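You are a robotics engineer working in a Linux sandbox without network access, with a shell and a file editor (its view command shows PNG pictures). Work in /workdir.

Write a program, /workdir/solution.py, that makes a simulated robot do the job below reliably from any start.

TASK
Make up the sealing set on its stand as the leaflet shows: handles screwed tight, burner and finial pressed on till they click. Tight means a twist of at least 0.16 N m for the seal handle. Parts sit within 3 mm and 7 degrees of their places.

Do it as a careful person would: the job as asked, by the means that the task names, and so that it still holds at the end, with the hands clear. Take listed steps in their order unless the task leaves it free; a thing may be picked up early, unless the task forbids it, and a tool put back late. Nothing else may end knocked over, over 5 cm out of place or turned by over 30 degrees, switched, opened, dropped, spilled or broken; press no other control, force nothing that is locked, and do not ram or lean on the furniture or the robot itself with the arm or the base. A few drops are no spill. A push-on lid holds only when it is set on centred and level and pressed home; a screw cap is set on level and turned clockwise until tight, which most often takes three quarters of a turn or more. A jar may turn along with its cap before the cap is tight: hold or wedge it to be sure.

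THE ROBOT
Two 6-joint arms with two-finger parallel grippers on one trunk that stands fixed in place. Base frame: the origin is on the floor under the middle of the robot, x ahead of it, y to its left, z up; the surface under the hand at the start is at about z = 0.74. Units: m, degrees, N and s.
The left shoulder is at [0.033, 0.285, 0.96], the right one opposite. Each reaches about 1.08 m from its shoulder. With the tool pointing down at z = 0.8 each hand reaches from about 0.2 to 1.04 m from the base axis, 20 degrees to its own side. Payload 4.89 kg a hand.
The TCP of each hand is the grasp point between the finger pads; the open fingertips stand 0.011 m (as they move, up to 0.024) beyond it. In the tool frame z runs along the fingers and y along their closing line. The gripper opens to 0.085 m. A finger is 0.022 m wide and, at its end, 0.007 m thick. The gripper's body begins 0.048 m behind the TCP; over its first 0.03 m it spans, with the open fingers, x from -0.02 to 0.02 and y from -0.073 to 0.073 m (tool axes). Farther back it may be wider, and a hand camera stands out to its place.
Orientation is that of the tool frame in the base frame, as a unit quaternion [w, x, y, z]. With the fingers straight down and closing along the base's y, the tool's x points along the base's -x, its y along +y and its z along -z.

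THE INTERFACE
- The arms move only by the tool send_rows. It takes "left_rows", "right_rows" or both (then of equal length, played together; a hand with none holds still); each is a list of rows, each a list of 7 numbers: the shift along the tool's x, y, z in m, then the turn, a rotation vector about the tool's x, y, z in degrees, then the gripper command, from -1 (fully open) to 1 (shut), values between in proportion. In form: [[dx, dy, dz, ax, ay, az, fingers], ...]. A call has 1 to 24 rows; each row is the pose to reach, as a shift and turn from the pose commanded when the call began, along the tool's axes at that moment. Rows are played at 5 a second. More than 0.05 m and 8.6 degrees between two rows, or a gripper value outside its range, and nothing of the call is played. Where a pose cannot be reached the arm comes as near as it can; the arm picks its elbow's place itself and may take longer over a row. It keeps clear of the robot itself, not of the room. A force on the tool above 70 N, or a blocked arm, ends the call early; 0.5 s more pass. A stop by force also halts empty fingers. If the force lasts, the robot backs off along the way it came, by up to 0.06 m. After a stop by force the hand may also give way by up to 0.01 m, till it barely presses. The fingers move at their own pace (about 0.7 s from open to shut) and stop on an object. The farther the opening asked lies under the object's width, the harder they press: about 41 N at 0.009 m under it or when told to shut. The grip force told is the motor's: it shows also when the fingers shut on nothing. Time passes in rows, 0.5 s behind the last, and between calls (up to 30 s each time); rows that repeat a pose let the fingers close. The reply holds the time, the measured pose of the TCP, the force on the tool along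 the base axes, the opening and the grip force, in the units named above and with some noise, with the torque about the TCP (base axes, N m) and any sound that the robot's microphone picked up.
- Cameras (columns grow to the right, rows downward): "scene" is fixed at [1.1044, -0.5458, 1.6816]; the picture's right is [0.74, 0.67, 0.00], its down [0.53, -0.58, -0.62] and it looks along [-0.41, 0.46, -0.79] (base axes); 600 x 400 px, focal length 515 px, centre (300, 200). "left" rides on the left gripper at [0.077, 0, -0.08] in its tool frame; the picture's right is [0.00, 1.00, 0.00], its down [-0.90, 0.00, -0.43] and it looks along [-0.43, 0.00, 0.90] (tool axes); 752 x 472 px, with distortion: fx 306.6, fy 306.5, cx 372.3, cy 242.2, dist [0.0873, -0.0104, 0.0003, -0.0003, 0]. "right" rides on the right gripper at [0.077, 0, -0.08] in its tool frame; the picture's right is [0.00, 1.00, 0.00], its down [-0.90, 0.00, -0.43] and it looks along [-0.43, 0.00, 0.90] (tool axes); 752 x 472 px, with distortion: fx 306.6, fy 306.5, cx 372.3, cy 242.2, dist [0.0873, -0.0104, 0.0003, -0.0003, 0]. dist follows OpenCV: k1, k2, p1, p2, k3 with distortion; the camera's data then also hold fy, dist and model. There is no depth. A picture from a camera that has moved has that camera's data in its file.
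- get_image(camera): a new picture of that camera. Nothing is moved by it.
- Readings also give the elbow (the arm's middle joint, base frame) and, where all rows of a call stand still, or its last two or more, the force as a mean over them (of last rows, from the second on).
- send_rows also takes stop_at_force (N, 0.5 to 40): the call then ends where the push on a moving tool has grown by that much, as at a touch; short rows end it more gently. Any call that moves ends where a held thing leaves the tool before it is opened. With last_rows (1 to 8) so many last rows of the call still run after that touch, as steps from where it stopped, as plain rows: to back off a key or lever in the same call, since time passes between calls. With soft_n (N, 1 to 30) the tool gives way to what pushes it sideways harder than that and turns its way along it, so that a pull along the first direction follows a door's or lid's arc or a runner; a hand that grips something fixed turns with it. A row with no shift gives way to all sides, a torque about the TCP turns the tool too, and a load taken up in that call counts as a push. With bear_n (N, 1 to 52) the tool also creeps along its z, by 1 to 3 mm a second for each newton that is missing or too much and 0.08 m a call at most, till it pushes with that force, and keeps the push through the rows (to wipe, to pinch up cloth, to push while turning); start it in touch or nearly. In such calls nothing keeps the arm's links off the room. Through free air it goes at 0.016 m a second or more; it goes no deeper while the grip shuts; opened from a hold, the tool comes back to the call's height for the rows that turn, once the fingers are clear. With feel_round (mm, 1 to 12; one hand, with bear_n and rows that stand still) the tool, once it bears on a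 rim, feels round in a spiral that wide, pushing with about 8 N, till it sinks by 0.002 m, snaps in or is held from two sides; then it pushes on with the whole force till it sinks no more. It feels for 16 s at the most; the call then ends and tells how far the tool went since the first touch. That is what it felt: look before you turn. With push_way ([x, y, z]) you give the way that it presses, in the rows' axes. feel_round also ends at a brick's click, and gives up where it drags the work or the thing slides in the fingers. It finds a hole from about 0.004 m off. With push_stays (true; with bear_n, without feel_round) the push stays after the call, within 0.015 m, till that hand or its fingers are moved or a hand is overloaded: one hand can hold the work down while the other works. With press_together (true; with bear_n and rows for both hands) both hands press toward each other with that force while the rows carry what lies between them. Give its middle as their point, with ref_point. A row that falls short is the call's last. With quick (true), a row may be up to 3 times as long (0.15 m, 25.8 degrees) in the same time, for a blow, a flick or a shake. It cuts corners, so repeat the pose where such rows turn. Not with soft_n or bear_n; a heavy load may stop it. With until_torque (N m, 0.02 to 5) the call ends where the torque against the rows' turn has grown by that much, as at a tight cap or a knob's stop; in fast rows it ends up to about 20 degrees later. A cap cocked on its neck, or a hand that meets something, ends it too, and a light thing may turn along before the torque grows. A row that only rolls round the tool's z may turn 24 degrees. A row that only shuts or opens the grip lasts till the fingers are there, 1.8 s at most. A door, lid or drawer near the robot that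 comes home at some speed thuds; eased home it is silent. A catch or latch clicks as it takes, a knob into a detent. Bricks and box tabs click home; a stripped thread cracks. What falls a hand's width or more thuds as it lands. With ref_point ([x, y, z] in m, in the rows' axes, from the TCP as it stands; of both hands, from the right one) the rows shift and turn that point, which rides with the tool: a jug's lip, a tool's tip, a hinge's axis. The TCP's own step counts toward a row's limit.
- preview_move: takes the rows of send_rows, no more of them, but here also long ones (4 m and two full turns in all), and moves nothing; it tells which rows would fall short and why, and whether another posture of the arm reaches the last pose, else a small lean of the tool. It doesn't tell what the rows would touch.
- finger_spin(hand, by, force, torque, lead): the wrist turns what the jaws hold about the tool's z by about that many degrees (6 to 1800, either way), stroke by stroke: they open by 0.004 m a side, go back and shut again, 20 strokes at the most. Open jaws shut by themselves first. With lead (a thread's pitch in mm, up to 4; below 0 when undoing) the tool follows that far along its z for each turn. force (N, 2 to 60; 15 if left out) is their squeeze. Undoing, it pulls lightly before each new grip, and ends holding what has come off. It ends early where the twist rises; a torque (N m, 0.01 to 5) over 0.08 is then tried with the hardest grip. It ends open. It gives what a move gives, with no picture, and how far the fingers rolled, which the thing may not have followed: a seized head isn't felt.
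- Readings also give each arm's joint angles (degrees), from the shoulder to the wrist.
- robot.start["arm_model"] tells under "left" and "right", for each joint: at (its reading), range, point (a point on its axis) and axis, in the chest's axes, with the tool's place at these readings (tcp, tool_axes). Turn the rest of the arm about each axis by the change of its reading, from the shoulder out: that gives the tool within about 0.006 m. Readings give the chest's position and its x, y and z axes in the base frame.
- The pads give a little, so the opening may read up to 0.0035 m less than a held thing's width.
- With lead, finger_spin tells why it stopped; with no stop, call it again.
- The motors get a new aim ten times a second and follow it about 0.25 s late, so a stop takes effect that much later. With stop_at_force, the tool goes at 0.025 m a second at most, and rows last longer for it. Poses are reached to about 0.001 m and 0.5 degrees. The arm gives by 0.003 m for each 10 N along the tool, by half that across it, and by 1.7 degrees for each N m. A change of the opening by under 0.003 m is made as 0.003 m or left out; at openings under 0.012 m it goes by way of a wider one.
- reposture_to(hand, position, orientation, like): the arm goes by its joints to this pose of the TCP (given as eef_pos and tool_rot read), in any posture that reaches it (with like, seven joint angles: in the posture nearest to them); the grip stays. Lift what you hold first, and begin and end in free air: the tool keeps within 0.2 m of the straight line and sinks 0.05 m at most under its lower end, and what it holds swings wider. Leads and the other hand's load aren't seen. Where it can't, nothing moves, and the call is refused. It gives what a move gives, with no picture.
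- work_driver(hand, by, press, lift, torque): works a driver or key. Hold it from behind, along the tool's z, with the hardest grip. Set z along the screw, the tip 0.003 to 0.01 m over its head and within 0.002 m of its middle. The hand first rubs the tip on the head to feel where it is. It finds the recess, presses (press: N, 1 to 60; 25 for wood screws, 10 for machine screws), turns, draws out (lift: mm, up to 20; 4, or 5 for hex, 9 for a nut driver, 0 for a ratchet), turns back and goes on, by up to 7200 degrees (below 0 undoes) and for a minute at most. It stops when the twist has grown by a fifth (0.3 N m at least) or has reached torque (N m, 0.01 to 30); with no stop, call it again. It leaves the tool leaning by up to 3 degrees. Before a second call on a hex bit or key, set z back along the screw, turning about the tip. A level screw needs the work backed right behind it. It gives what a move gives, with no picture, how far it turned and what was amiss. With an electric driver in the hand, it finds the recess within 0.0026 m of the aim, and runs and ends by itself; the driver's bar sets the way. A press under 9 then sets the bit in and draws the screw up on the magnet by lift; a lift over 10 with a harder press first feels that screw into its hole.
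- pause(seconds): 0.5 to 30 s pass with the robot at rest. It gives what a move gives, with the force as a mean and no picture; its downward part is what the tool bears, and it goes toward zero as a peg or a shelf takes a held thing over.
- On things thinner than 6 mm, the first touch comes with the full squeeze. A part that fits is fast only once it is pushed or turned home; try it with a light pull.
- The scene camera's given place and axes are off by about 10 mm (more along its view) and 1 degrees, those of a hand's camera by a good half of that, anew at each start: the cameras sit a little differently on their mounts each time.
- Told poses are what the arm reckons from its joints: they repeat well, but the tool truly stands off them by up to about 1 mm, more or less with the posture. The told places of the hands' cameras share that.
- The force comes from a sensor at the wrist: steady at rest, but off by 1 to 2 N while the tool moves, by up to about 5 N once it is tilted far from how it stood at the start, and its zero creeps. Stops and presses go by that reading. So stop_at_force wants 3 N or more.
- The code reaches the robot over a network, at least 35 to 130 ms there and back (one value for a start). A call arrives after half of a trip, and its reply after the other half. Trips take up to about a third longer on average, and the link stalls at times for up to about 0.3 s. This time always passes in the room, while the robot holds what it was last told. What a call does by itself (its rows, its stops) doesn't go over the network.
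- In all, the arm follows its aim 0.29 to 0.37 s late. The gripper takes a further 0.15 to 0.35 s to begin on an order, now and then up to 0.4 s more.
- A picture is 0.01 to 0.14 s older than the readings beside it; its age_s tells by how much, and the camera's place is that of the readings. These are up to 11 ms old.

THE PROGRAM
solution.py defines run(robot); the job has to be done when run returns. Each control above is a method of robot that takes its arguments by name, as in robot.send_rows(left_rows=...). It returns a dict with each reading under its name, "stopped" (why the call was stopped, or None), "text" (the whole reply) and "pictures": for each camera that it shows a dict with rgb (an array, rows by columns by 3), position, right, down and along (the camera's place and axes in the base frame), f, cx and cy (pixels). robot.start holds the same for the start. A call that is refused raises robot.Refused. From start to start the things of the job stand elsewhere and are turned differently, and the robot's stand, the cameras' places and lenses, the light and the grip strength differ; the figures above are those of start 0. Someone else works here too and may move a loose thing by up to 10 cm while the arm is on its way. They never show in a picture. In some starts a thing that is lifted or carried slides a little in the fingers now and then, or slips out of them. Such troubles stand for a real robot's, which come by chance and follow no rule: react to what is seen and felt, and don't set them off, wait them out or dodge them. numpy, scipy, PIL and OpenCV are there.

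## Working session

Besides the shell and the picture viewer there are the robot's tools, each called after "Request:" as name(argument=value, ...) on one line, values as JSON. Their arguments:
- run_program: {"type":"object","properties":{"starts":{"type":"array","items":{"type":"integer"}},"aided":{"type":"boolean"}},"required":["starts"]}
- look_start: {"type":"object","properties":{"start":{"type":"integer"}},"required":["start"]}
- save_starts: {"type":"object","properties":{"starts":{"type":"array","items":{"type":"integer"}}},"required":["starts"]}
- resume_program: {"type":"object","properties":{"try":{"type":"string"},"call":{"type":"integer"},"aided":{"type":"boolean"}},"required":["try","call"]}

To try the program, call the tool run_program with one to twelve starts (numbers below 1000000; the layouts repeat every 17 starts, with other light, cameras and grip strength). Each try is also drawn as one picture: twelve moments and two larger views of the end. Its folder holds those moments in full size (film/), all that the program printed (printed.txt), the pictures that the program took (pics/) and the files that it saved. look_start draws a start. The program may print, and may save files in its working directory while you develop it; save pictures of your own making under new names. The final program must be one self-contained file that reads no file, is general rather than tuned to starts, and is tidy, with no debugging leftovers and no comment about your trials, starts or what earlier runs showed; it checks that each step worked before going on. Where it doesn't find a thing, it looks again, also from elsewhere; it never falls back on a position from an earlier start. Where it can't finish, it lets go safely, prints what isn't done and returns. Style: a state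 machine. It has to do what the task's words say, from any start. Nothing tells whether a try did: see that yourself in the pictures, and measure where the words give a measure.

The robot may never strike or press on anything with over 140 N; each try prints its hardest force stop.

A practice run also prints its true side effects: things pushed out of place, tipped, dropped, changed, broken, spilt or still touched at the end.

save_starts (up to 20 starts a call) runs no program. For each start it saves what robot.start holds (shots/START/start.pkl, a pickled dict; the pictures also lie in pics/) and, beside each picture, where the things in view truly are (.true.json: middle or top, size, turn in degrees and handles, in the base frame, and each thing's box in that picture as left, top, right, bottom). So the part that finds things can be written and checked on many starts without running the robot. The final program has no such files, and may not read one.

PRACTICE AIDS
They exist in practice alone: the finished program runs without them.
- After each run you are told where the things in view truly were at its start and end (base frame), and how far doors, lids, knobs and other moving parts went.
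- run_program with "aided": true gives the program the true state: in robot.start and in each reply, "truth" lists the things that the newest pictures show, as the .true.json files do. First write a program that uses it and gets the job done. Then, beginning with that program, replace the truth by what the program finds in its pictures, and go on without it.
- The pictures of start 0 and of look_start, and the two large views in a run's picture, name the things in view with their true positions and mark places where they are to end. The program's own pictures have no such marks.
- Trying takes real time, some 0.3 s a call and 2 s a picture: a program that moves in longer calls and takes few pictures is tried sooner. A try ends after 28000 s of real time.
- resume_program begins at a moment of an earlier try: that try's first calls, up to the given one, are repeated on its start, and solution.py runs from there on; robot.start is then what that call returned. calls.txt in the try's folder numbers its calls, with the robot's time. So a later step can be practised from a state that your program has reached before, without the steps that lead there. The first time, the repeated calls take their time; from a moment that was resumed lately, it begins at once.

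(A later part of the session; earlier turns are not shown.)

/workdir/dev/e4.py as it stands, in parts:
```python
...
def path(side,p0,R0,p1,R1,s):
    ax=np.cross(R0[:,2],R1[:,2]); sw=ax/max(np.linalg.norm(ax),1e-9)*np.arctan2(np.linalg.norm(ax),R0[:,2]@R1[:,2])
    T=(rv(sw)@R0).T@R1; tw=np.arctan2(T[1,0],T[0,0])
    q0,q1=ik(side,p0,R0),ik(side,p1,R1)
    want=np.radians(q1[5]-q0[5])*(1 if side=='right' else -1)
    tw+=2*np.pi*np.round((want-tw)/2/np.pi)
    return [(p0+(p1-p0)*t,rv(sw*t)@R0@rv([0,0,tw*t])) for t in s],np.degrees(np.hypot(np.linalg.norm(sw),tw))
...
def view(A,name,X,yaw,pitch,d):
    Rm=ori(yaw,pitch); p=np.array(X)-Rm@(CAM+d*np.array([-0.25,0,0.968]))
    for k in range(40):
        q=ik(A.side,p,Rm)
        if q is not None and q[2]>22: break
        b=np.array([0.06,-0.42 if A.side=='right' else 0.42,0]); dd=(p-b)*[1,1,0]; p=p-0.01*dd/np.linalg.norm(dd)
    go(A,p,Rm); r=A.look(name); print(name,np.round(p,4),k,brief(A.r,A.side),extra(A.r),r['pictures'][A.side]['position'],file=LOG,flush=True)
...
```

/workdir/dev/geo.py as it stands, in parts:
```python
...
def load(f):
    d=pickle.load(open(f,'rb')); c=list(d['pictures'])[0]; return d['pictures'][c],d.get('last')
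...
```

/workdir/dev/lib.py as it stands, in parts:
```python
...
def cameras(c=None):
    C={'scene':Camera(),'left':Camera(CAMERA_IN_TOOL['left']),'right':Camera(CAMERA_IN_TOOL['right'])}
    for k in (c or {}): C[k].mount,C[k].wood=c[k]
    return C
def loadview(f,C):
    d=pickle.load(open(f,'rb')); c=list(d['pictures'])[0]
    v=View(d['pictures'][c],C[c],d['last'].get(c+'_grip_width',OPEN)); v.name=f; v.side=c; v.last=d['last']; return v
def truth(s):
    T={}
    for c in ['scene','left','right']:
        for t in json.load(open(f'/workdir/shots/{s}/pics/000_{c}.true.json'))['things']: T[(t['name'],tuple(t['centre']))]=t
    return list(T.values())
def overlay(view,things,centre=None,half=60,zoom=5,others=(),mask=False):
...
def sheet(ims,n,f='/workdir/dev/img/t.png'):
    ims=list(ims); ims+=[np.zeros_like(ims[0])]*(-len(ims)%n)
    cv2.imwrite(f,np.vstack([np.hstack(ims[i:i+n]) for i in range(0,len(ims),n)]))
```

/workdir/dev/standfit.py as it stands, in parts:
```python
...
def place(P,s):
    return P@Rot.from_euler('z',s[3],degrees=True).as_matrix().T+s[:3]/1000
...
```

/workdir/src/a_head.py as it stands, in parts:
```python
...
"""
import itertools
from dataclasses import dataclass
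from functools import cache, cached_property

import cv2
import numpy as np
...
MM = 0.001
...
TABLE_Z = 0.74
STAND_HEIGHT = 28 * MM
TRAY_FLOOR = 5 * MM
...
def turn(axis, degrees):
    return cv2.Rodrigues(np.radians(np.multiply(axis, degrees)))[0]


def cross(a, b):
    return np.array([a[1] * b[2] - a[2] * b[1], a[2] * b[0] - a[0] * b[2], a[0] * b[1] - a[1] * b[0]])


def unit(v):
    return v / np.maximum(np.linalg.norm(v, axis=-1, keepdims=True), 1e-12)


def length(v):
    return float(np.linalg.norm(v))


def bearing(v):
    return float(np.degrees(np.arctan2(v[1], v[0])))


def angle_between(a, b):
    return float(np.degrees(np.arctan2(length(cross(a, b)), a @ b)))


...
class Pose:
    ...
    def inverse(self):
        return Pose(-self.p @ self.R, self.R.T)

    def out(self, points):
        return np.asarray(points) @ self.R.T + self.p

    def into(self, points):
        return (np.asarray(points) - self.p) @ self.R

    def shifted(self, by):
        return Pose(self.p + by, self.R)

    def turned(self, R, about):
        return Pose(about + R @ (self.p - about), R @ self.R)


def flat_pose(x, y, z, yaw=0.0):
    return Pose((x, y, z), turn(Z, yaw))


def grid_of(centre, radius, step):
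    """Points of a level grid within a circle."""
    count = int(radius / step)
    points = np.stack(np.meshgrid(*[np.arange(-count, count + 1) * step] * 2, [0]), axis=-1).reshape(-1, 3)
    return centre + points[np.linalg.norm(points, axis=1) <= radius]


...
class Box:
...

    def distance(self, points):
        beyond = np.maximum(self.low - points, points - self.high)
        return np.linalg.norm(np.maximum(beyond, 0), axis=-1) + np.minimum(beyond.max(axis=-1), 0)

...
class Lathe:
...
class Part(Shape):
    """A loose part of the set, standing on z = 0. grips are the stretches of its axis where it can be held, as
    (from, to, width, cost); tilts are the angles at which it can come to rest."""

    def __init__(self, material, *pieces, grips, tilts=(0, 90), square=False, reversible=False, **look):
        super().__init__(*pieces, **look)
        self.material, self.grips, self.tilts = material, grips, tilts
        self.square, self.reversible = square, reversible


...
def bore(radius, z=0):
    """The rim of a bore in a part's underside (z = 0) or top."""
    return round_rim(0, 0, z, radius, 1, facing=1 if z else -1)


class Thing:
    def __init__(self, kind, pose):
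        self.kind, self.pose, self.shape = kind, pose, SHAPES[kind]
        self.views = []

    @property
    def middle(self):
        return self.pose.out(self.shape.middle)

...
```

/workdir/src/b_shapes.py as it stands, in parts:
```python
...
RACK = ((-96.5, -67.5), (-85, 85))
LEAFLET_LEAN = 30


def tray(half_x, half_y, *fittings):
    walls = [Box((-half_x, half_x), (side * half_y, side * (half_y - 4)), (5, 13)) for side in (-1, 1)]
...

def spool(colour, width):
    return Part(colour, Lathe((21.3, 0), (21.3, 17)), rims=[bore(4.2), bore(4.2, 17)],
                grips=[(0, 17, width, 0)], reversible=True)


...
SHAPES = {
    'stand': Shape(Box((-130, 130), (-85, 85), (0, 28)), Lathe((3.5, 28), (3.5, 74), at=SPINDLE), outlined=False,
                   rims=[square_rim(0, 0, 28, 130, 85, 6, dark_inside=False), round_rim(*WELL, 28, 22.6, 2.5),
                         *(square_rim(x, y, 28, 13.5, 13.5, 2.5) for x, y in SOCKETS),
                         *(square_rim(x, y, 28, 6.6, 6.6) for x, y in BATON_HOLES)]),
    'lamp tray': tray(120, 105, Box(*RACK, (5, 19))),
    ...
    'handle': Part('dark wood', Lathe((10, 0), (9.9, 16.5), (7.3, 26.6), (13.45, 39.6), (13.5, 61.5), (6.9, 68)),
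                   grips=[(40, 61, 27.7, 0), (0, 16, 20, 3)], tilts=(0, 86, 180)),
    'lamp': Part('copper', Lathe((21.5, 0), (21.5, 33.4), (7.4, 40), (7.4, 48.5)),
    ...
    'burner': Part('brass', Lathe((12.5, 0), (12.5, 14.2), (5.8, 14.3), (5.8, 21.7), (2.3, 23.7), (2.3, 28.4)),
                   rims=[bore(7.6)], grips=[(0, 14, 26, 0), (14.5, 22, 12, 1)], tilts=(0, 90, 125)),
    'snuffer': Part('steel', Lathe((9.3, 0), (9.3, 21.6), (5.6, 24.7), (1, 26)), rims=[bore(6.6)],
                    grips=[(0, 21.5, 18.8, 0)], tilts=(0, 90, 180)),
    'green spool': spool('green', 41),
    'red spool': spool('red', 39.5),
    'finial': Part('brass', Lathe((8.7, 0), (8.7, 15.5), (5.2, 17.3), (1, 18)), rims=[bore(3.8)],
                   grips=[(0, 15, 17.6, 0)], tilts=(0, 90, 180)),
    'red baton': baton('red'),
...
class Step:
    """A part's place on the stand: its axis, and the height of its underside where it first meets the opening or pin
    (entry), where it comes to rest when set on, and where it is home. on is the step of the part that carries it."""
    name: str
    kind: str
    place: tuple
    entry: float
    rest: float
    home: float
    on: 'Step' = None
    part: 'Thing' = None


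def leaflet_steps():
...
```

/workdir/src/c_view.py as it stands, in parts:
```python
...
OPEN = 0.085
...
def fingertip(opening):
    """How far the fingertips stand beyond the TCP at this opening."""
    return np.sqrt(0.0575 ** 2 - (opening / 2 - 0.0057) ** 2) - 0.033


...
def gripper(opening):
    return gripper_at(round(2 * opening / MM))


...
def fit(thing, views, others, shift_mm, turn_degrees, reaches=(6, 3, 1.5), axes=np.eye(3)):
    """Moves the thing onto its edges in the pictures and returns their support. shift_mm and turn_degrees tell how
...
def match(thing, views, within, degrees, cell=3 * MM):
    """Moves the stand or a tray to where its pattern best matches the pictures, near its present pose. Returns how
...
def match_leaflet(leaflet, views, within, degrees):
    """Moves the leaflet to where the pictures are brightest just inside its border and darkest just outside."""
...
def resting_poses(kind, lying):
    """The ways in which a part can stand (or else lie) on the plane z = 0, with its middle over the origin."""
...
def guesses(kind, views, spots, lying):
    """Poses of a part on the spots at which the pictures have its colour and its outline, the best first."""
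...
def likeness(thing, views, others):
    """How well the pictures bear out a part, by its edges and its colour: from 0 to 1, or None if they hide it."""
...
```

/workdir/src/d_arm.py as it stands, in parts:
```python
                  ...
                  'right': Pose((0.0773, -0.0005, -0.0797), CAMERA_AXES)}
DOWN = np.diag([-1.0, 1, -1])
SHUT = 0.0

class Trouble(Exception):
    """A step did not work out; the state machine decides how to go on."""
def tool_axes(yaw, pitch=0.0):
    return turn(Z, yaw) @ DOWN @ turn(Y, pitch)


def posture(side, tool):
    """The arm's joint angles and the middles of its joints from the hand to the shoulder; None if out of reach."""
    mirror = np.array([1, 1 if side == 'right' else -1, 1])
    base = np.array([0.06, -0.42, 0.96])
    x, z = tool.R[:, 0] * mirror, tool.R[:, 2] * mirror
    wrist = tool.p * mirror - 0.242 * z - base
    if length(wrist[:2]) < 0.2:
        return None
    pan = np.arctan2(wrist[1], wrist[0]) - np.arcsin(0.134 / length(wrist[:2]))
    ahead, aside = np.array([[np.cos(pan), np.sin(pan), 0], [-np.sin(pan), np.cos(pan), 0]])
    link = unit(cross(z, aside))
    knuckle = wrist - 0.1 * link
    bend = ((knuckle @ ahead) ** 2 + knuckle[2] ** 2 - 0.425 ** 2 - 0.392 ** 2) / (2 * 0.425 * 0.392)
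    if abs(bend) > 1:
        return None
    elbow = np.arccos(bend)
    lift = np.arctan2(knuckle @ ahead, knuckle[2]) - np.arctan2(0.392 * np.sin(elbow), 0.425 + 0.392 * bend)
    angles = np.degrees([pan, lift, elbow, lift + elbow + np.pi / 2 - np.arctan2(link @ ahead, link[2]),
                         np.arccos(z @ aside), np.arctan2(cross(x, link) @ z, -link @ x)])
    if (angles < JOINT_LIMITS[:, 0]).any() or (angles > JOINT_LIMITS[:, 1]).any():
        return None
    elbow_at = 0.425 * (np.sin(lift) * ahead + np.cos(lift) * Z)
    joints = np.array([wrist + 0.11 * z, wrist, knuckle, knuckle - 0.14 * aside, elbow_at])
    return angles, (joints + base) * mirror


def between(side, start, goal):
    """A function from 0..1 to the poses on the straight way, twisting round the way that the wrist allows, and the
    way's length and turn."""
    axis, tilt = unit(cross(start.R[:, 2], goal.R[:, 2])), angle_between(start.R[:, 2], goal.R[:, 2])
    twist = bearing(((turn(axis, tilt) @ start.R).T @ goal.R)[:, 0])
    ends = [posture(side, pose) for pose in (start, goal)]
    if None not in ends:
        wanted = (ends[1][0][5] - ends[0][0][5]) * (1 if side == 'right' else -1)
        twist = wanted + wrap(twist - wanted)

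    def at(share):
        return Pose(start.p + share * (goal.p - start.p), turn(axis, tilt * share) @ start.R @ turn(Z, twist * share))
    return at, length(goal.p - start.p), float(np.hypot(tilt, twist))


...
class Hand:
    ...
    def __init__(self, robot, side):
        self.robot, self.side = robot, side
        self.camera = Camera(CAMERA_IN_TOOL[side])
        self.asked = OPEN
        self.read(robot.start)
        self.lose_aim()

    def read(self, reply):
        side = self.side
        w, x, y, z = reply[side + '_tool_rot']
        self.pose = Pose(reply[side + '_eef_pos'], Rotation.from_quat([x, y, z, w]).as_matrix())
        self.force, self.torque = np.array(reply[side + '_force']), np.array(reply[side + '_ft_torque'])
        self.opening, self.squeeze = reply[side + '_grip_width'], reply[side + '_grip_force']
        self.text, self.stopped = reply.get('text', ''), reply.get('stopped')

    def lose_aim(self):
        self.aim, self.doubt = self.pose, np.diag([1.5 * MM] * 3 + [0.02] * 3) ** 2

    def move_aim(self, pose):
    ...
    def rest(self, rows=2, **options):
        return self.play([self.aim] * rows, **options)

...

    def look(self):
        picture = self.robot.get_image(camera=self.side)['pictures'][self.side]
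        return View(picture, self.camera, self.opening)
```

```bash
cd /workdir
python - <<'E'
s=open('src/a_head.py').read()
s=s.replace("import itertools\nfrom dataclasses import dataclass\n","import itertools\nfrom collections import Counter\nfrom dataclasses import dataclass\nfrom enum import Enum, auto\n")
s=s.replace("        self.kind, self.pose, self.shape = kind, pose, SHAPES[kind]\n        self.views = []\n","        self.kind, self.pose, self.shape = kind, pose, SHAPES[kind]\n")
s=s.replace('''    (from, to, width, cost); tilts are the angles at which it can come to rest."""

    def __init__(self, material, *pieces, grips, tilts=(0, 90), square=False, reversible=False, **look):
        super().__init__(*pieces, **look)
        self.material, self.grips, self.tilts = material, grips, tilts
''','''    (from, to, width, cost); work is the fingertips' height and the width with which it is screwed or pressed on;
    tilts are the angles at which it can come to rest."""

    def __init__(self, material, *pieces, grips, work=None, tilts=(0, 90), square=False, reversible=False, **look):
        super().__init__(*pieces, **look)
        self.material, self.grips, self.work, self.tilts = material, grips, work, tilts
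''')
s=s.replace('''    def turned(self, R, about):''','''    def raised(self, height):
        """This pose, lifted to the height if it is lower."""
        return self.shifted(Z * max(height - self.p[2], 0))

    def turned(self, R, about):''')
open('src/a_head.py','w').write(s)

s=open('src/b_shapes.py').read()
s=s.replace('''def spool(colour, width):
    return Part(colour, Lathe((21.3, 0), (21.3, 17)), rims=[bore(4.2), bore(4.2, 17)],
                grips=[(0, 17, width, 0)], reversible=True)''','''def spool(colour):
    return Part(colour, Lathe((21.3, 0), (21.3, 17)), rims=[bore(4.2), bore(4.2, 17)],
                grips=[(0, 17, 42, 0)], reversible=True)''')
s=s.replace("spool('green', 41)","spool('green')").replace("spool('red', 39.5)","spool('red')")
s=s.replace("grips=[(40, 61, 27.7, 0), (0, 16, 20, 3)], tilts=(0, 86, 180))","grips=[(40, 61, 27.7, 0), (0, 16, 20, 3)], work=(45, 27.7), tilts=(0, 86, 180))")
s=s.replace("rims=[bore(7.6)], grips=[(0, 14, 26, 0), (14.5, 22, 12, 1)], tilts=(0, 90, 125))","rims=[bore(7.6)], grips=[(0, 14, 26, 0), (14.5, 22, 12, 1)], work=(15.5, 12), tilts=(0, 90, 125))")
s=s.replace("grips=[(0, 15, 17.6, 0)], tilts=(0, 90, 180))","grips=[(0, 15, 17.6, 0)], work=(21, 0), tilts=(0, 90, 180))")
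s=s.replace('''    (entry), where it comes to rest when set on, and where it is home. on is the step of the part that carries it."""''','''    (entry), where it comes to rest when set on, and where it is home. on is the step of the part that carries it;
    part is the part once it is set on."""''')
s=s.replace("    part: 'Thing' = None\n","    part: 'Thing' = None\n    done: bool = False\n")
s=s.replace("LEAFLET_LEAN = 30\n","LEAFLET_LEAN = 30\nTRAYS = {'left': 'lamp tray', 'right': 'seal tray'}\nFLOORS = {'lamp tray': TRAY_FLOOR, 'seal tray': TRAY_FLOOR, 'stand': STAND_HEIGHT}\n")
open('src/b_shapes.py','w').write(s)

s=open('src/d_arm.py').read()
s=s.replace('''DOWN = np.diag([-1.0, 1, -1])
''','''SIGN = {'left': 1, 'right': -1}
DOWN = np.diag([-1.0, 1, -1])
''')
s=s.replace('''def posture(side, tool):
    """The arm's joint angles and the middles of its joints from the hand to the shoulder; None if out of reach."""
    mirror = np.array([1, 1 if side == 'right' else -1, 1])
    base = np.array([0.06, -0.42, 0.96])
''','''def shoulder(side):
    return np.array([0.06, 0.42 * SIGN[side], 0.96])


def posture(side, tool):
    """The arm's joint angles and the middles of its joints from the hand to the shoulder; None if out of reach.
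    The last angle grows as the tool turns about its own z."""
    mirror = np.array([1, -SIGN[side], 1])
    base = shoulder('right')
''')
s=s.replace("np.arctan2(cross(x, link) @ z, -link @ x)])","-SIGN[side] * np.arctan2(cross(x, link) @ z, -link @ x)])")
s=s.replace("joints = np.array([wrist + 0.11 * z, wrist, knuckle, knuckle - 0.14 * aside, elbow_at])",
"joints = np.array([wrist + 0.11 * z, wrist, knuckle, knuckle - 0.14 * aside, elbow_at, elbow_at + 0.138 * aside,\n                       0.138 * aside])")
s=s.replace("wanted = (ends[1][0][5] - ends[0][0][5]) * (1 if side == 'right' else -1)","wanted = ends[1][0][5] - ends[0][0][5]")
s=s.replace('''def between(side''','''def within_reach(side, tool):
    """The pose, drawn toward the shoulder until the arm reaches it."""
    inward = unit((shoulder(side) - tool.p) * [1, 1, 0])
    for by in np.arange(0, 0.4, 0.01):
        if posture(side, tool.shifted(by * inward)):
            return tool.shifted((by + 0.01) * inward) if by else tool
    raise Trouble(f'a place is out of reach of the {side} arm')


def between(side''')
s=s.replace('''        self.asked = OPEN
        self.read(robot.start)''','''        self.asked, self.clicked = OPEN, False
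        self.read(robot.start)''')
s=s.replace('''reply.get('stopped')

''','''reply.get('stopped')
        self.clicked |= any(line.startswith('heard') and ('snap' in line or 'click' in line)
                            for line in self.text.splitlines())

''')
s=s.replace('''    def look(self):''','''    def holds(self, width):
        return self.asked == SHUT and max(width - 6 * MM, 3 * MM) < self.opening < width + 3 * MM

    def look(self):''')
open('src/d_arm.py','w').write(s)
E
cat > src/e_world.py <<'E'


# ---------------------------------------------------------------- what is on the table

class World:
    """The stand, trays and leaflet, the loose parts, and the steps with the parts that are on the stand."""

    def __init__(self):
        self.fixtures, self.loose, self.steps = {}, [], leaflet_steps()

    @property
    def stand(self):
        return self.fixtures['stand']

    @property
    def mounted(self):
        return [step.part for step in self.steps if step.part]

    def things(self, apart=None):
        return [thing for thing in [*self.fixtures.values(), *self.loose, *self.mounted] if thing is not apart]

    def missing(self):
        return Counter(step.kind for step in self.steps if not step.part) - Counter(part.kind for part in self.loose)

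    def floor(self, points):
        """The height of the level surface under each point."""
        heights = np.full(len(points), TABLE_Z)
        for kind in FLOORS.keys() & self.fixtures.keys():
            thing = self.fixtures[kind]
            over = (np.abs(thing.pose.into(points)[:, :2]) < thing.shape.high[:2]).all(axis=1)
            heights[over] = np.maximum(heights[over], TABLE_Z + FLOORS[kind])
        return heights

    def seat(self, step, height):
        """The pose of a step's part with its underside at this height (mm) of the stand."""
        seat = self.stand.pose @ Pose(np.array([*step.place, height]) * MM)
        if step.on and step.on.part:
            seat.p[:2] = step.on.part.pose.out(Z * step.on.part.shape.height)[:2]
        return seat

    def move_stand(self, pose):
        change = pose @ self.stand.pose.inverse()
        for thing in [self.stand, *self.mounted]:
            thing.pose = change @ thing.pose

    def refit_stand(self, view):
        """Takes the stand's pose from a picture, also if it has been moved. Returns whether the picture bears it out."""
        others = self.loose + self.mounted
        stand = self.stand.at(self.stand.pose)
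        share, count = fit(stand, [view], others, (2, 2, 0.3), (0, 0, 1), (4, 2.5, 1.5))
        if share < 0.55 and match(stand, [view], 0.13, 45) > 0.4:
            share, count = fit(stand, [view], [], (5, 5, 0.3), (0, 0, 3), (8, 4, 2.5, 1.5))
        if share < 0.55 or count < 40:
            return False
        self.move_stand(stand.pose)
        self.stand.pose.p[2] = TABLE_Z
        return True

    def find_tray(self, kind, views, near):
        tray = Thing(kind, near)
        if match(tray, views, 0.2, 45) < 0.35:
            return False
        if fit(tray, views, self.loose, (3, 3, 0), (0, 0, 1.5), (4, 2.5, 1.5))[0] < 0.55:
            return False
        self.fixtures[kind] = tray
        return True

    def settle(self, part, views, shift_mm=2):
        """Fits a loose part as it rests on a level floor, or as it leans if that fits clearly better. Returns its
        likeness."""
        others = self.things(part)
        turns = part.shape.square or 10 < part.tilt < 170
        fit(part, views, others, (shift_mm, shift_mm, 0), (0, 0, 5 * turns), (2 * shift_mm, 2.5, 1.5))
        level = likeness(part, views, others)
        if level and len(views) > 1:
            leaning = part.at(part.pose)
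            fit(leaning, views, others, (1, 1, 1), (4, 4, 2 * turns), (4, 2.5, 1.5))
            better = likeness(leaning, views, others) or 0
            if better > level + (0 if 'baton' in part.kind else 0.12):
                part.pose = leaning.pose
                return better
        return level

    def overlaps(self, part):
        skin = part.skin[::5]
        return any(length(other.middle - part.middle) < other.shape.size + part.shape.size
                   and other.distance(skin).min() < -2 * MM for other in [self.stand, *self.loose, *self.mounted])

    def search(self, views, centre, radius):
        """Looks for the missing parts within a circle: first for standing ones, then for those that lie."""
        spots = grid_of(centre, radius, 2 * MM)
        spots[:, 2] = self.floor(spots)
        for attitudes, least in (((False,), 0.6), ((False, True), 0.47)):
            candidates = []
            for kind, count in self.missing().items():
                for lying in attitudes:
                    tried = []
                    for score, part in guesses(kind, views, spots, lying):
                        if len(tried) > count + 3:
                            break
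                        if not self.overlaps(part) and not any(part.is_near(other) for other in tried):
                            candidates.append(((score + (self.settle(part, views) or 0)) / 2, part))
                            tried.append(part)
            for quality, part in sorted(candidates, key=lambda entry: -entry[0]):
                if quality > least and self.missing()[part.kind] and not self.overlaps(part):
                    self.loose.append(part)

    def review(self, view, centre):
        """Refits the loose parts near a place, and forgets and returns those that are no longer where they were."""
        gone = []
        for part in self.loose:
            if length((part.middle - centre)[:2]) < 0.11 and part not in view.carried:
                seen = part.at(part.pose)
                others = self.things(part)
                fit(seen, [view], others, (1.5, 1.5, 0), (0, 0, 2), (5, 2.5, 1.5))
                like = likeness(seen, [view], others)
                if like is not None and like < 0.3:
                    gone.append(part)
        self.loose = [part for part in self.loose if part not in gone]
        return gone


MARGIN = 15 * MM
LINK_RADII = (0.042, 0.045, 0.045, 0.048, 0.06, 0.055)
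LINK_SHARES = np.linspace(0, 1, 14)[:, None, None]


class Room:
    """The space that the things leave free, apart from the part that is being handled. Gaps count up to MARGIN."""

    def __init__(self, world, apart=None):
        self.world = world
        cloud = np.vstack([thing.skin for thing in world.things(apart)])
        self.cloud = cloud[np.argsort(cloud[:, 2])]
        self.heights = self.cloud[:, 2].copy()
        self.tree = cKDTree(self.cloud)

    def hand_gap(self, tool, opening, shifts=((0, 0, 0),)):
        """The gap round the hand at a pose and at shifts from it, none of which may lead down."""
        hand = gripper(opening)
        corners = tool.out(hand.corners)
        gap = min((corners[:, 2] - self.world.floor(corners)).min(), MARGIN)
        if gap <= 0:
            return gap
        low, high = hand.corners.min(axis=0) - MARGIN, hand.corners.max(axis=0) + MARGIN
        for shift in shifts:
            local = tool.shifted(shift).into(
                self.cloud[np.searchsorted(self.heights, corners[:, 2].min() + shift[2] - MARGIN):])
            gap = min(gap, hand.distance(local[((local > low) & (local < high)).all(axis=1)]))
            if gap <= 0:
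                break
        return gap

    def arm_gap(self, joints):
        middles = joints[:-1] + LINK_SHARES * np.diff(joints, axis=0)
        free = np.minimum(self.tree.query(middles, distance_upper_bound=0.09)[0], middles[..., 2] - TABLE_Z)
        return min((free - LINK_RADII).min(), MARGIN)

    def part_gap(self, skin):
        return min(self.tree.query(skin, distance_upper_bound=MARGIN)[0].min(),
                   (skin[:, 2] - self.world.floor(skin)).min(), MARGIN)

    def gap(self, hand, tool, load):
        """The least gap round the arm, the hand and the points of its load (tool frame); below zero out of reach."""
        arm = posture(hand.side, tool)
        if arm is None:
            return -1.0
        gaps = [self.hand_gap(tool, opening) for opening in {hand.opening, hand.opening if load is not None else hand.asked}]
        return min(self.arm_gap(arm[1]), *gaps, MARGIN if load is None else self.part_gap(tool.out(load)))

    def is_clear(self, hand, start, goal, load, margin):
        at, distance, degrees = between(hand.side, start, goal)
        shares = np.linspace(0, 1, int(distance / 0.012 + degrees / 7) + 2)
        return all(self.gap(hand, at(share), load) >= margin for share in shares)

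    def route(self, hand, goal, load=None):
        """Waypoints up, across and down to the goal. An empty hand crosses above the height of any loose part."""
        start = hand.aim
        margins = [min(self.gap(hand, pose, load) - 2 * MM, 3 * MM) for pose in (start, goal)]
        lowest = max(min(start.p[2], goal.p[2]), TABLE_Z + 0.125 if load is None else 0)
        for height in np.arange(lowest, 1.25, 0.015):
            up, across = (within_reach(hand.side, pose.raised(height)) for pose in (start, goal))
            if (self.is_clear(hand, up, across, load, 0.8 * MARGIN) and self.is_clear(hand, start, up, load, margins[0])
                    and self.is_clear(hand, across, goal, load, margins[1])):
                return up, across, goal
        raise Trouble(f'there is no free way for the {hand.side} arm')
E
cat > src/f_plan.py <<'E'


# ---------------------------------------------------------------- planning

PITCHES = (0, 15, -15, 30, -30, 45, -45, 60, -60, 90, -90, 135, -135, 180)
SWEEP = np.array([0, 12, 25, 45, 70, 100]) * MM
STEEPEST = 56


@dataclass
class Grasp:
    """The tool's pose in the part's frame, the width held, and the opening with which the fingers come and go."""
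    tool: Pose
    width: float
    opening: float
    cost: float = 0.0


def grasp_at(tip, pitch, width, play=4.5 * MM, cost=0.0):
    R = tool_axes(0, pitch)
    return Grasp(Pose(tip - R[:, 2] * fingertip(width), R), width, width + 2 * play, cost)


def work_grasp(kind):
    height, width = np.multiply(SHAPES[kind].work, MM)
    return grasp_at(Z * height, 0, width, 3.7 * MM if width else 0)


@cache
def grasps(kind):
    """The ways to hold a part across its axis, the best first."""
    shape, found = SHAPES[kind], []
    for (low, high, width, cost), pitch in itertools.product(shape.grips, PITCHES):
        stretch = np.outer(np.arange(low + 0.25, high, 0.5), Z) * MM
        for across, height in itertools.product(range(-12, 13, 3), np.arange(low - 8, high + 8, 2 + (high > 70) * 3)):
            tip = np.array([across, 0, height]) * MM
            x, _, z = Pose(tip, tool_axes(0, pitch)).into(stretch).T / MM
            touched = (np.abs(x) < 8.5) & (z < -1) & (z > -35)
            cover = touched.sum() / 2
            if cover < 4:
                continue
            lever = abs(stretch[touched, 2].mean() - shape.middle[2]) / MM
            merit = cost + max(12 - cover, 0) ** 2 / 14 + (35 - cover) / 25 + abs(x[touched].mean()) / 3 + lever / 30
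            for play, extra in ((4.5 * MM, 0), (2.5 * MM, 2)):
                grasp = grasp_at(tip, pitch, width * MM, play, merit + extra)
                skin = grasp.tool.into(shape.skin[::2])
                if (gripper(grasp.width + 2 * MM).distance(skin) > 0.5 * MM
                        and gripper(grasp.opening).distance(np.vstack([skin + Z * by for by in SWEEP[:4]])) > 2 * MM):
                    found.append(grasp)
    return sorted(found, key=lambda grasp: grasp.cost)


def equivalents(shape, pose, either_end=False):
    """The poses in which a part looks the same as in this one."""
    axis = pose.R[:, 2]
    lying = abs(axis[2]) < 0.9
    if lying and not shape.square:
        level = unit(cross(Z, axis))
        pose = Pose(pose.p, np.c_[cross(level, axis), level, axis])
    ends = [pose, pose @ Pose(Z * shape.height, turn(X, 180))] if either_end and shape.reversible else [pose]
    turns = np.arange(0, 360, 90 if shape.square else 10 if lying else 15)
    return [end @ flat_pose(0, 0, 0, degrees) for end in ends for degrees in turns]


def crowding(gap):
    return np.inf if gap < 1.2 * MM else max(6 - gap / MM, 0) ** 2 / 5


def best_way(room, hand, poses, grasp, limit=np.inf, wrist=(0, 1 / 250)):
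    """Of the poses that a part may have, the one at which the hand comes and goes best with this grasp: its cost and
    the pose, or None if all cost more than limit. wrist is the wrist angle to prefer and the cost of a degree."""
    options = []
    for pose in poses:
        lean = np.degrees(np.arccos(np.clip(-pose.R[2] @ grasp.tool.R[:, 2], -1, 1)))
        if lean < STEEPEST and lean / 12 < limit:
            options.append((lean / 12, pose))
    best = None
    for cost, pose in sorted(options, key=lambda option: option[0]):
        tool = pose @ grasp.tool
        back = -tool.R[:, 2]
        if cost + crowding(room.hand_gap(tool, grasp.width, ())) >= limit or not (arm := posture(hand.side, tool)):
            continue
        cost += abs(arm[0][5] - wrist[0]) * wrist[1] + max(35 - arm[0][2], 0) / 10
        if cost >= limit or not all(posture(hand.side, tool.shifted(way * 0.08)) for way in (Z, back)):
            continue
        gap = room.hand_gap(tool, grasp.opening, np.outer(SWEEP, back))
        if cost + crowding(gap) < limit:
            gap = min(gap, room.hand_gap(tool, grasp.width, np.outer(SWEEP, Z)), room.arm_gap(arm[1]) - 8 * MM)
            if cost + crowding(gap) < limit:
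                limit = cost + crowding(gap)
                best = limit, pose
    return best


@dataclass
class Plan:
    """One move of a part, from pick to goal. If it isn't final, the goal is a free place from which to go on."""
    cost: float
    hand: Hand
    part: Thing
    grasp: Grasp
    pick: Pose
    goal: Pose
    final: bool


def best_plan(room, hand, part, choices, goals, final, limit, **preference):
    """The cheapest of the grasps that suits both the part as it is and one of the goals; None if none is under limit."""
    picks = equivalents(part.shape, part.pose, either_end=True)
    best = None
    for grasp in choices:
        if grasp.cost >= limit:
            break
        if pick := best_way(room, hand, picks, grasp, limit - grasp.cost):
            if goal := best_way(room, hand, goals, grasp, limit - grasp.cost - pick[0], **preference):
                limit = grasp.cost + pick[0] + goal[0]
                best = Plan(limit, hand, part, grasp, pick[1], goal[1], final)
    return best


def reaches(hand, point, spare=0.0):
    """Whether the hand gets over a point with its fingers straight down."""
    outward = unit((point - shoulder(hand.side)) * [1, 1, 0])
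    return all(posture(hand.side, Pose(point + spare * outward + Z * height, tool_axes(bearing(outward))))
               for height in (0.04, 0.16))


def free_spots(world, room, hands, near):
    """The roomiest level places between the trays or in them that all the hands reach."""
    points = grid_of(world.stand.pose.p, 0.4, 0.02)
    ahead = world.fixtures['seal tray'].pose.R[:, 0]
    offsets = points - world.stand.pose.p
    points = points[(offsets @ ahead > -0.22) & (offsets @ ahead < 0.12) & (np.abs(offsets @ cross(Z, ahead)) < 0.33)]
    points[:, 2] = world.floor(points)
    space = np.min([room.tree.query(points + Z * height)[0] for height in (0.005, 0.04)], axis=0)
    order = np.argsort(-np.minimum(space, 0.07) + 0.05 * np.linalg.norm(points - near, axis=1))
    spots = []
    for point in points[order[space[order] > 0.03]]:
        if (len(spots) < 3 and all(length(point - spot) > 0.05 for spot in spots)
                and all(reaches(hand, point, 0.02) for hand in hands)):
            spots.append(point)
    return spots


def poses_at(kind, spots, lying):
    rests = [pose for pose in resting_poses(kind, lying) if pose.R[2, 2] > -0.5]
    return [pose for spot in spots for rest in rests[::max(len(rests) // 6, 1) if lying else 3]
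            for pose in equivalents(SHAPES[kind], rest.shifted(spot))]


def plan_step(world, hands, step):
    """Plans to put a part straight on the stand. Failing that, to stand it up or to lay it down in a free place."""
    parts = [(part, Room(world, part)) for part in world.loose if part.kind == step.kind]
    seats = equivalents(SHAPES[step.kind], world.seat(step, step.rest))
    choices, preference = grasps(step.kind), {}
    if step.kind == 'handle':
        choices, preference = [work_grasp(step.kind)], {'wrist': (-WRIST_RANGE, 1 / 80)}
    best = None
    for (part, room), hand in itertools.product(parts, hands):
        switch = 0 if hand is hands[0] else 1
        limit = best.cost - switch if best else 22
        if plan := best_plan(room, hand, part, choices, seats, True, limit, **preference):
            best, plan.cost = plan, plan.cost + switch
    if best:
        return best
    finishers = [hand for hand in hands if reaches(hand, seats[0].p)] or hands
    for lying in (False, True):
        for (part, room), hand in itertools.product(parts, hands):
            spots = free_spots(world, room, {hand, hand if hand in finishers else finishers[0]}, part.middle)
            goals = poses_at(step.kind, spots, lying)
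            best = best_plan(room, hand, part, grasps(step.kind), goals, False, best.cost if best else 25) or best
        if best:
            return best
    raise Trouble('no part can be got at')
E
python - <<'E'
s=open('/workdir/src/a_head.py').read()
s=s.replace('''    def distance(self, points):
        local = self.pose.into(points)
        return np.min([piece''','''    def is_near(self, other):
        return length(self.middle - other.middle) < 8 * MM and angle_between(self.axis, other.axis) < 25

    def distance(self, points):
        local = self.pose.into(points)
        return np.min([piece''')
open('/workdir/src/a_head.py','w').write(s)
s=open('/workdir/src/d_arm.py').read()
s=s.replace("SIGN = {","WRIST_RANGE = 165\nSIGN = {")
open('/workdir/src/d_arm.py','w').write(s)
E
cat > dev/t_world.py <<'E'
import sys; sys.path.insert(0,'/workdir/dev')
from lib import *
cal=pickle.load(open('dev/cal2.pkl','rb')); out={}
for s in cal:
    C=cameras(cal[s][0]); W=World(); W.fixtures['stand']=S=Thing('stand',Pose(*cal[s][1]['stand'])); t0=time.time()
    V={side:[loadview(f'runs/007_start{s}/{side[0].upper()}{i}.pkl',C) for i in range(7)] for side in SIGN}
    for side in V: assert W.find_tray(TRAYS[side],V[side][:3],flat_pose(*S.pose.p+[0,SIGN[side]*.3,0]))
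    Lf=Thing('leaflet',W.fixtures['seal tray'].pose@Pose((-.16,0,0),turn(Z,90)@turn(X,90-LEAFLET_LEAN)))
    sc=loadview(f'runs/007_start{s}/S.pkl',C); s2=S.at(S.pose); match(s2,[sc],.06,6); fit(s2,[sc],[],(15,15,15),(1,1,1),(4,3,2,1.5)); sc.pose=S.pose@s2.pose.inverse()@sc.pose
    vs=[sc]+V['right'][:3]; match_leaflet(Lf,vs,.12,10); f=fit(Lf,vs,[],(6,6,0),(0,0,2),(5,3,2)); W.fixtures['leaflet']=Lf
    for side in V: W.search(V[side][:3],W.fixtures[TRAYS[side]].pose.p,.26)
    m=dict(W.missing()); W.search(V['left'][3:6],S.pose.p,.26)
    T=[t for t in truth(s) if 'stand' not in t['name']]
    err=[min((length(p.middle[:2]-t['centre'][:2])*1000,t['name']) for p in W.loose) for t in T]
    print(s,'%.1fs'%(time.time()-t0),'leaf %.2f'%f[0],m,dict(W.missing()),'worst',[(round(e,1),n) for e,n in sorted(err)[-2:]],[(p.kind,round(p.tilt,1)) for p in W.loose if p.tilt>1.5],flush=True)
    out[s]=[(t.kind,t.pose.p,t.pose.R) for t in W.things()]
pickle.dump(out,open('dev/worlds.pkl','wb'))
E
python dev/t_world.py
```

```text
0 17.1s leaf 0.51 {} {} worst [(1.4, 'seal die'), (1.8, 'seal die')] [('handle', 86.0)]
1 16.8s leaf 0.59 {} {} worst [(1.0, 'wax baton'), (1.1, 'wax baton')] [('handle', 86.0)]
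2 20.1s leaf 0.59 {} {} worst [(1.6, 'lamp snuffer'), (1.8, 'wax baton')] [('handle', 86.0)]
4 24.2s leaf 0.69 {} {} worst [(1.2, 'seal ferrule'), (1.4, 'seal die')] [('handle', 86.0)]
5 21.1s leaf 0.52 {} {} worst [(0.7, 'seal ferrule'), (6.7, 'wax baton')] [('handle', 86.0)]
6 20.4s leaf 0.60 {} {} worst [(0.9, 'seal ferrule'), (1.3, 'seal ferrule')] [('handle', 86.0)]
8 27.0s leaf 0.70 {'burner': 1, 'green baton': 1} {} worst [(5.5, 'wax baton'), (6.3, 'wax baton')] [('red baton', 1.9), ('handle', 86.0)]
9 18.2s leaf 0.53 {} {} worst [(1.7, 'seal die'), (3.8, 'wax baton')] [('snuffer', 1.9), ('handle', 86.0)]
11 17.6s leaf 0.68 {} {} worst [(1.2, 'seal handle'), (60.7, 'seal ferrule')] [('ferrule', 90.0), ('handle', 86.0), ('handle', 86.0)]
12 11.7s leaf 0.41 {} {} worst [(1.1, 'wax baton'), (1.4, 'seal handle')] [('handle', 86.0)]
14 11.2s leaf 0.49 {} {} worst [(1.2, 'lamp snuffer'), (1.5, 'seal handle')] []
16 16.5s leaf 0.53 {} {} worst [(4.2, 'wax baton'), (53.7, 'seal ferrule')] [('green baton', 2.8), ('ferrule', 90.0), ('handle', 86.0)]
```

```bash
cd /workdir && cat > dev/t1.py <<'E'
import sys; sys.path.insert(0,'/workdir/dev')
from lib import *
cal=pickle.load(open('dev/cal2.pkl','rb')); ims=[]; Wd=pickle.load(open('dev/worlds.pkl','rb'))
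for s,n in ((11,'R'),(16,'R'),(5,'L'),(8,'L')):
    C=cameras(cal[s][0]); T=[Thing(k,Pose(p,R)) for k,p,R in Wd[s]]
    tr=[t for t in T if t.kind==('seal tray' if n=='R' else 'lamp tray')][0]
    for i in range(3):
        v=loadview(f'runs/007_start{s}/{n}{i}.pkl',C); ims.append(cv2.resize(overlay(v,T,tr.pose.p,190,3,T),None,fx=.5,fy=.5,interpolation=cv2.INTER_AREA))
    print([(t['name'],t['centre'],t['tilt']) for t in truth(s) if ('ferr' if n=='R' else 'baton') in t['name']],[(t.kind,t.middle*1000) for t in T if ('ferr' if n=='R' else 'baton') in t.kind])
sheet(ims,3)
E
python dev/t1.py
```

```text
[('seal ferrule', [0.687, -0.356, 0.751], 0), ('seal ferrule', [0.687, -0.296, 0.751], 0), ('seal ferrule', [0.687, -0.236, 0.751], 0)] [('ferrule', array([632.23,  29.69, 750.45])), ('ferrule', array([ 687.57, -235.31,  751.  ])), ('ferrule', array([ 687.62, -295.27,  751.  ]))]
[('seal ferrule', [0.764, -0.237, 0.751], 0), ('seal ferrule', [0.84, -0.04, 0.746], 0), ('seal ferrule', [0.729, -0.101, 0.751], 0)] [('ferrule', array([622.18, 178.77, 750.45])), ('ferrule', array([ 729.66, -100.67,  751.  ])), ('ferrule', array([ 764.3 , -236.34,  751.  ]))]
[('wax baton', [0.616, 0.279, 0.79], 0), ('wax baton', [0.632, 0.196, 0.79], 0), ('wax baton', [0.64, 0.155, 0.79], 0), ('wax baton', [0.624, 0.237, 0.79], 0)] [('blue baton', array([623.91, 237.29, 790.  ])), ('red baton', array([632.18, 195.5 , 789.82])), ('red baton', array([615.87, 278.61, 790.  ])), ('green baton', array([633.33, 154.08, 790.02]))]
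[('wax baton', [0.538, 0.54, 0.79], 0), ('wax baton', [0.559, 0.459, 0.79], 0), ('wax baton', [0.57, 0.418, 0.79], 0), ('wax baton', [0.549, 0.5, 0.79], 0)] [('red baton', array([539.06, 538.14, 789.87])), ('red baton', array([553.54, 458.03, 790.06])), ('blue baton', array([548.68, 497.66, 790.  ])), ('green baton', array([571.09, 411.82, 790.  ]))]
```

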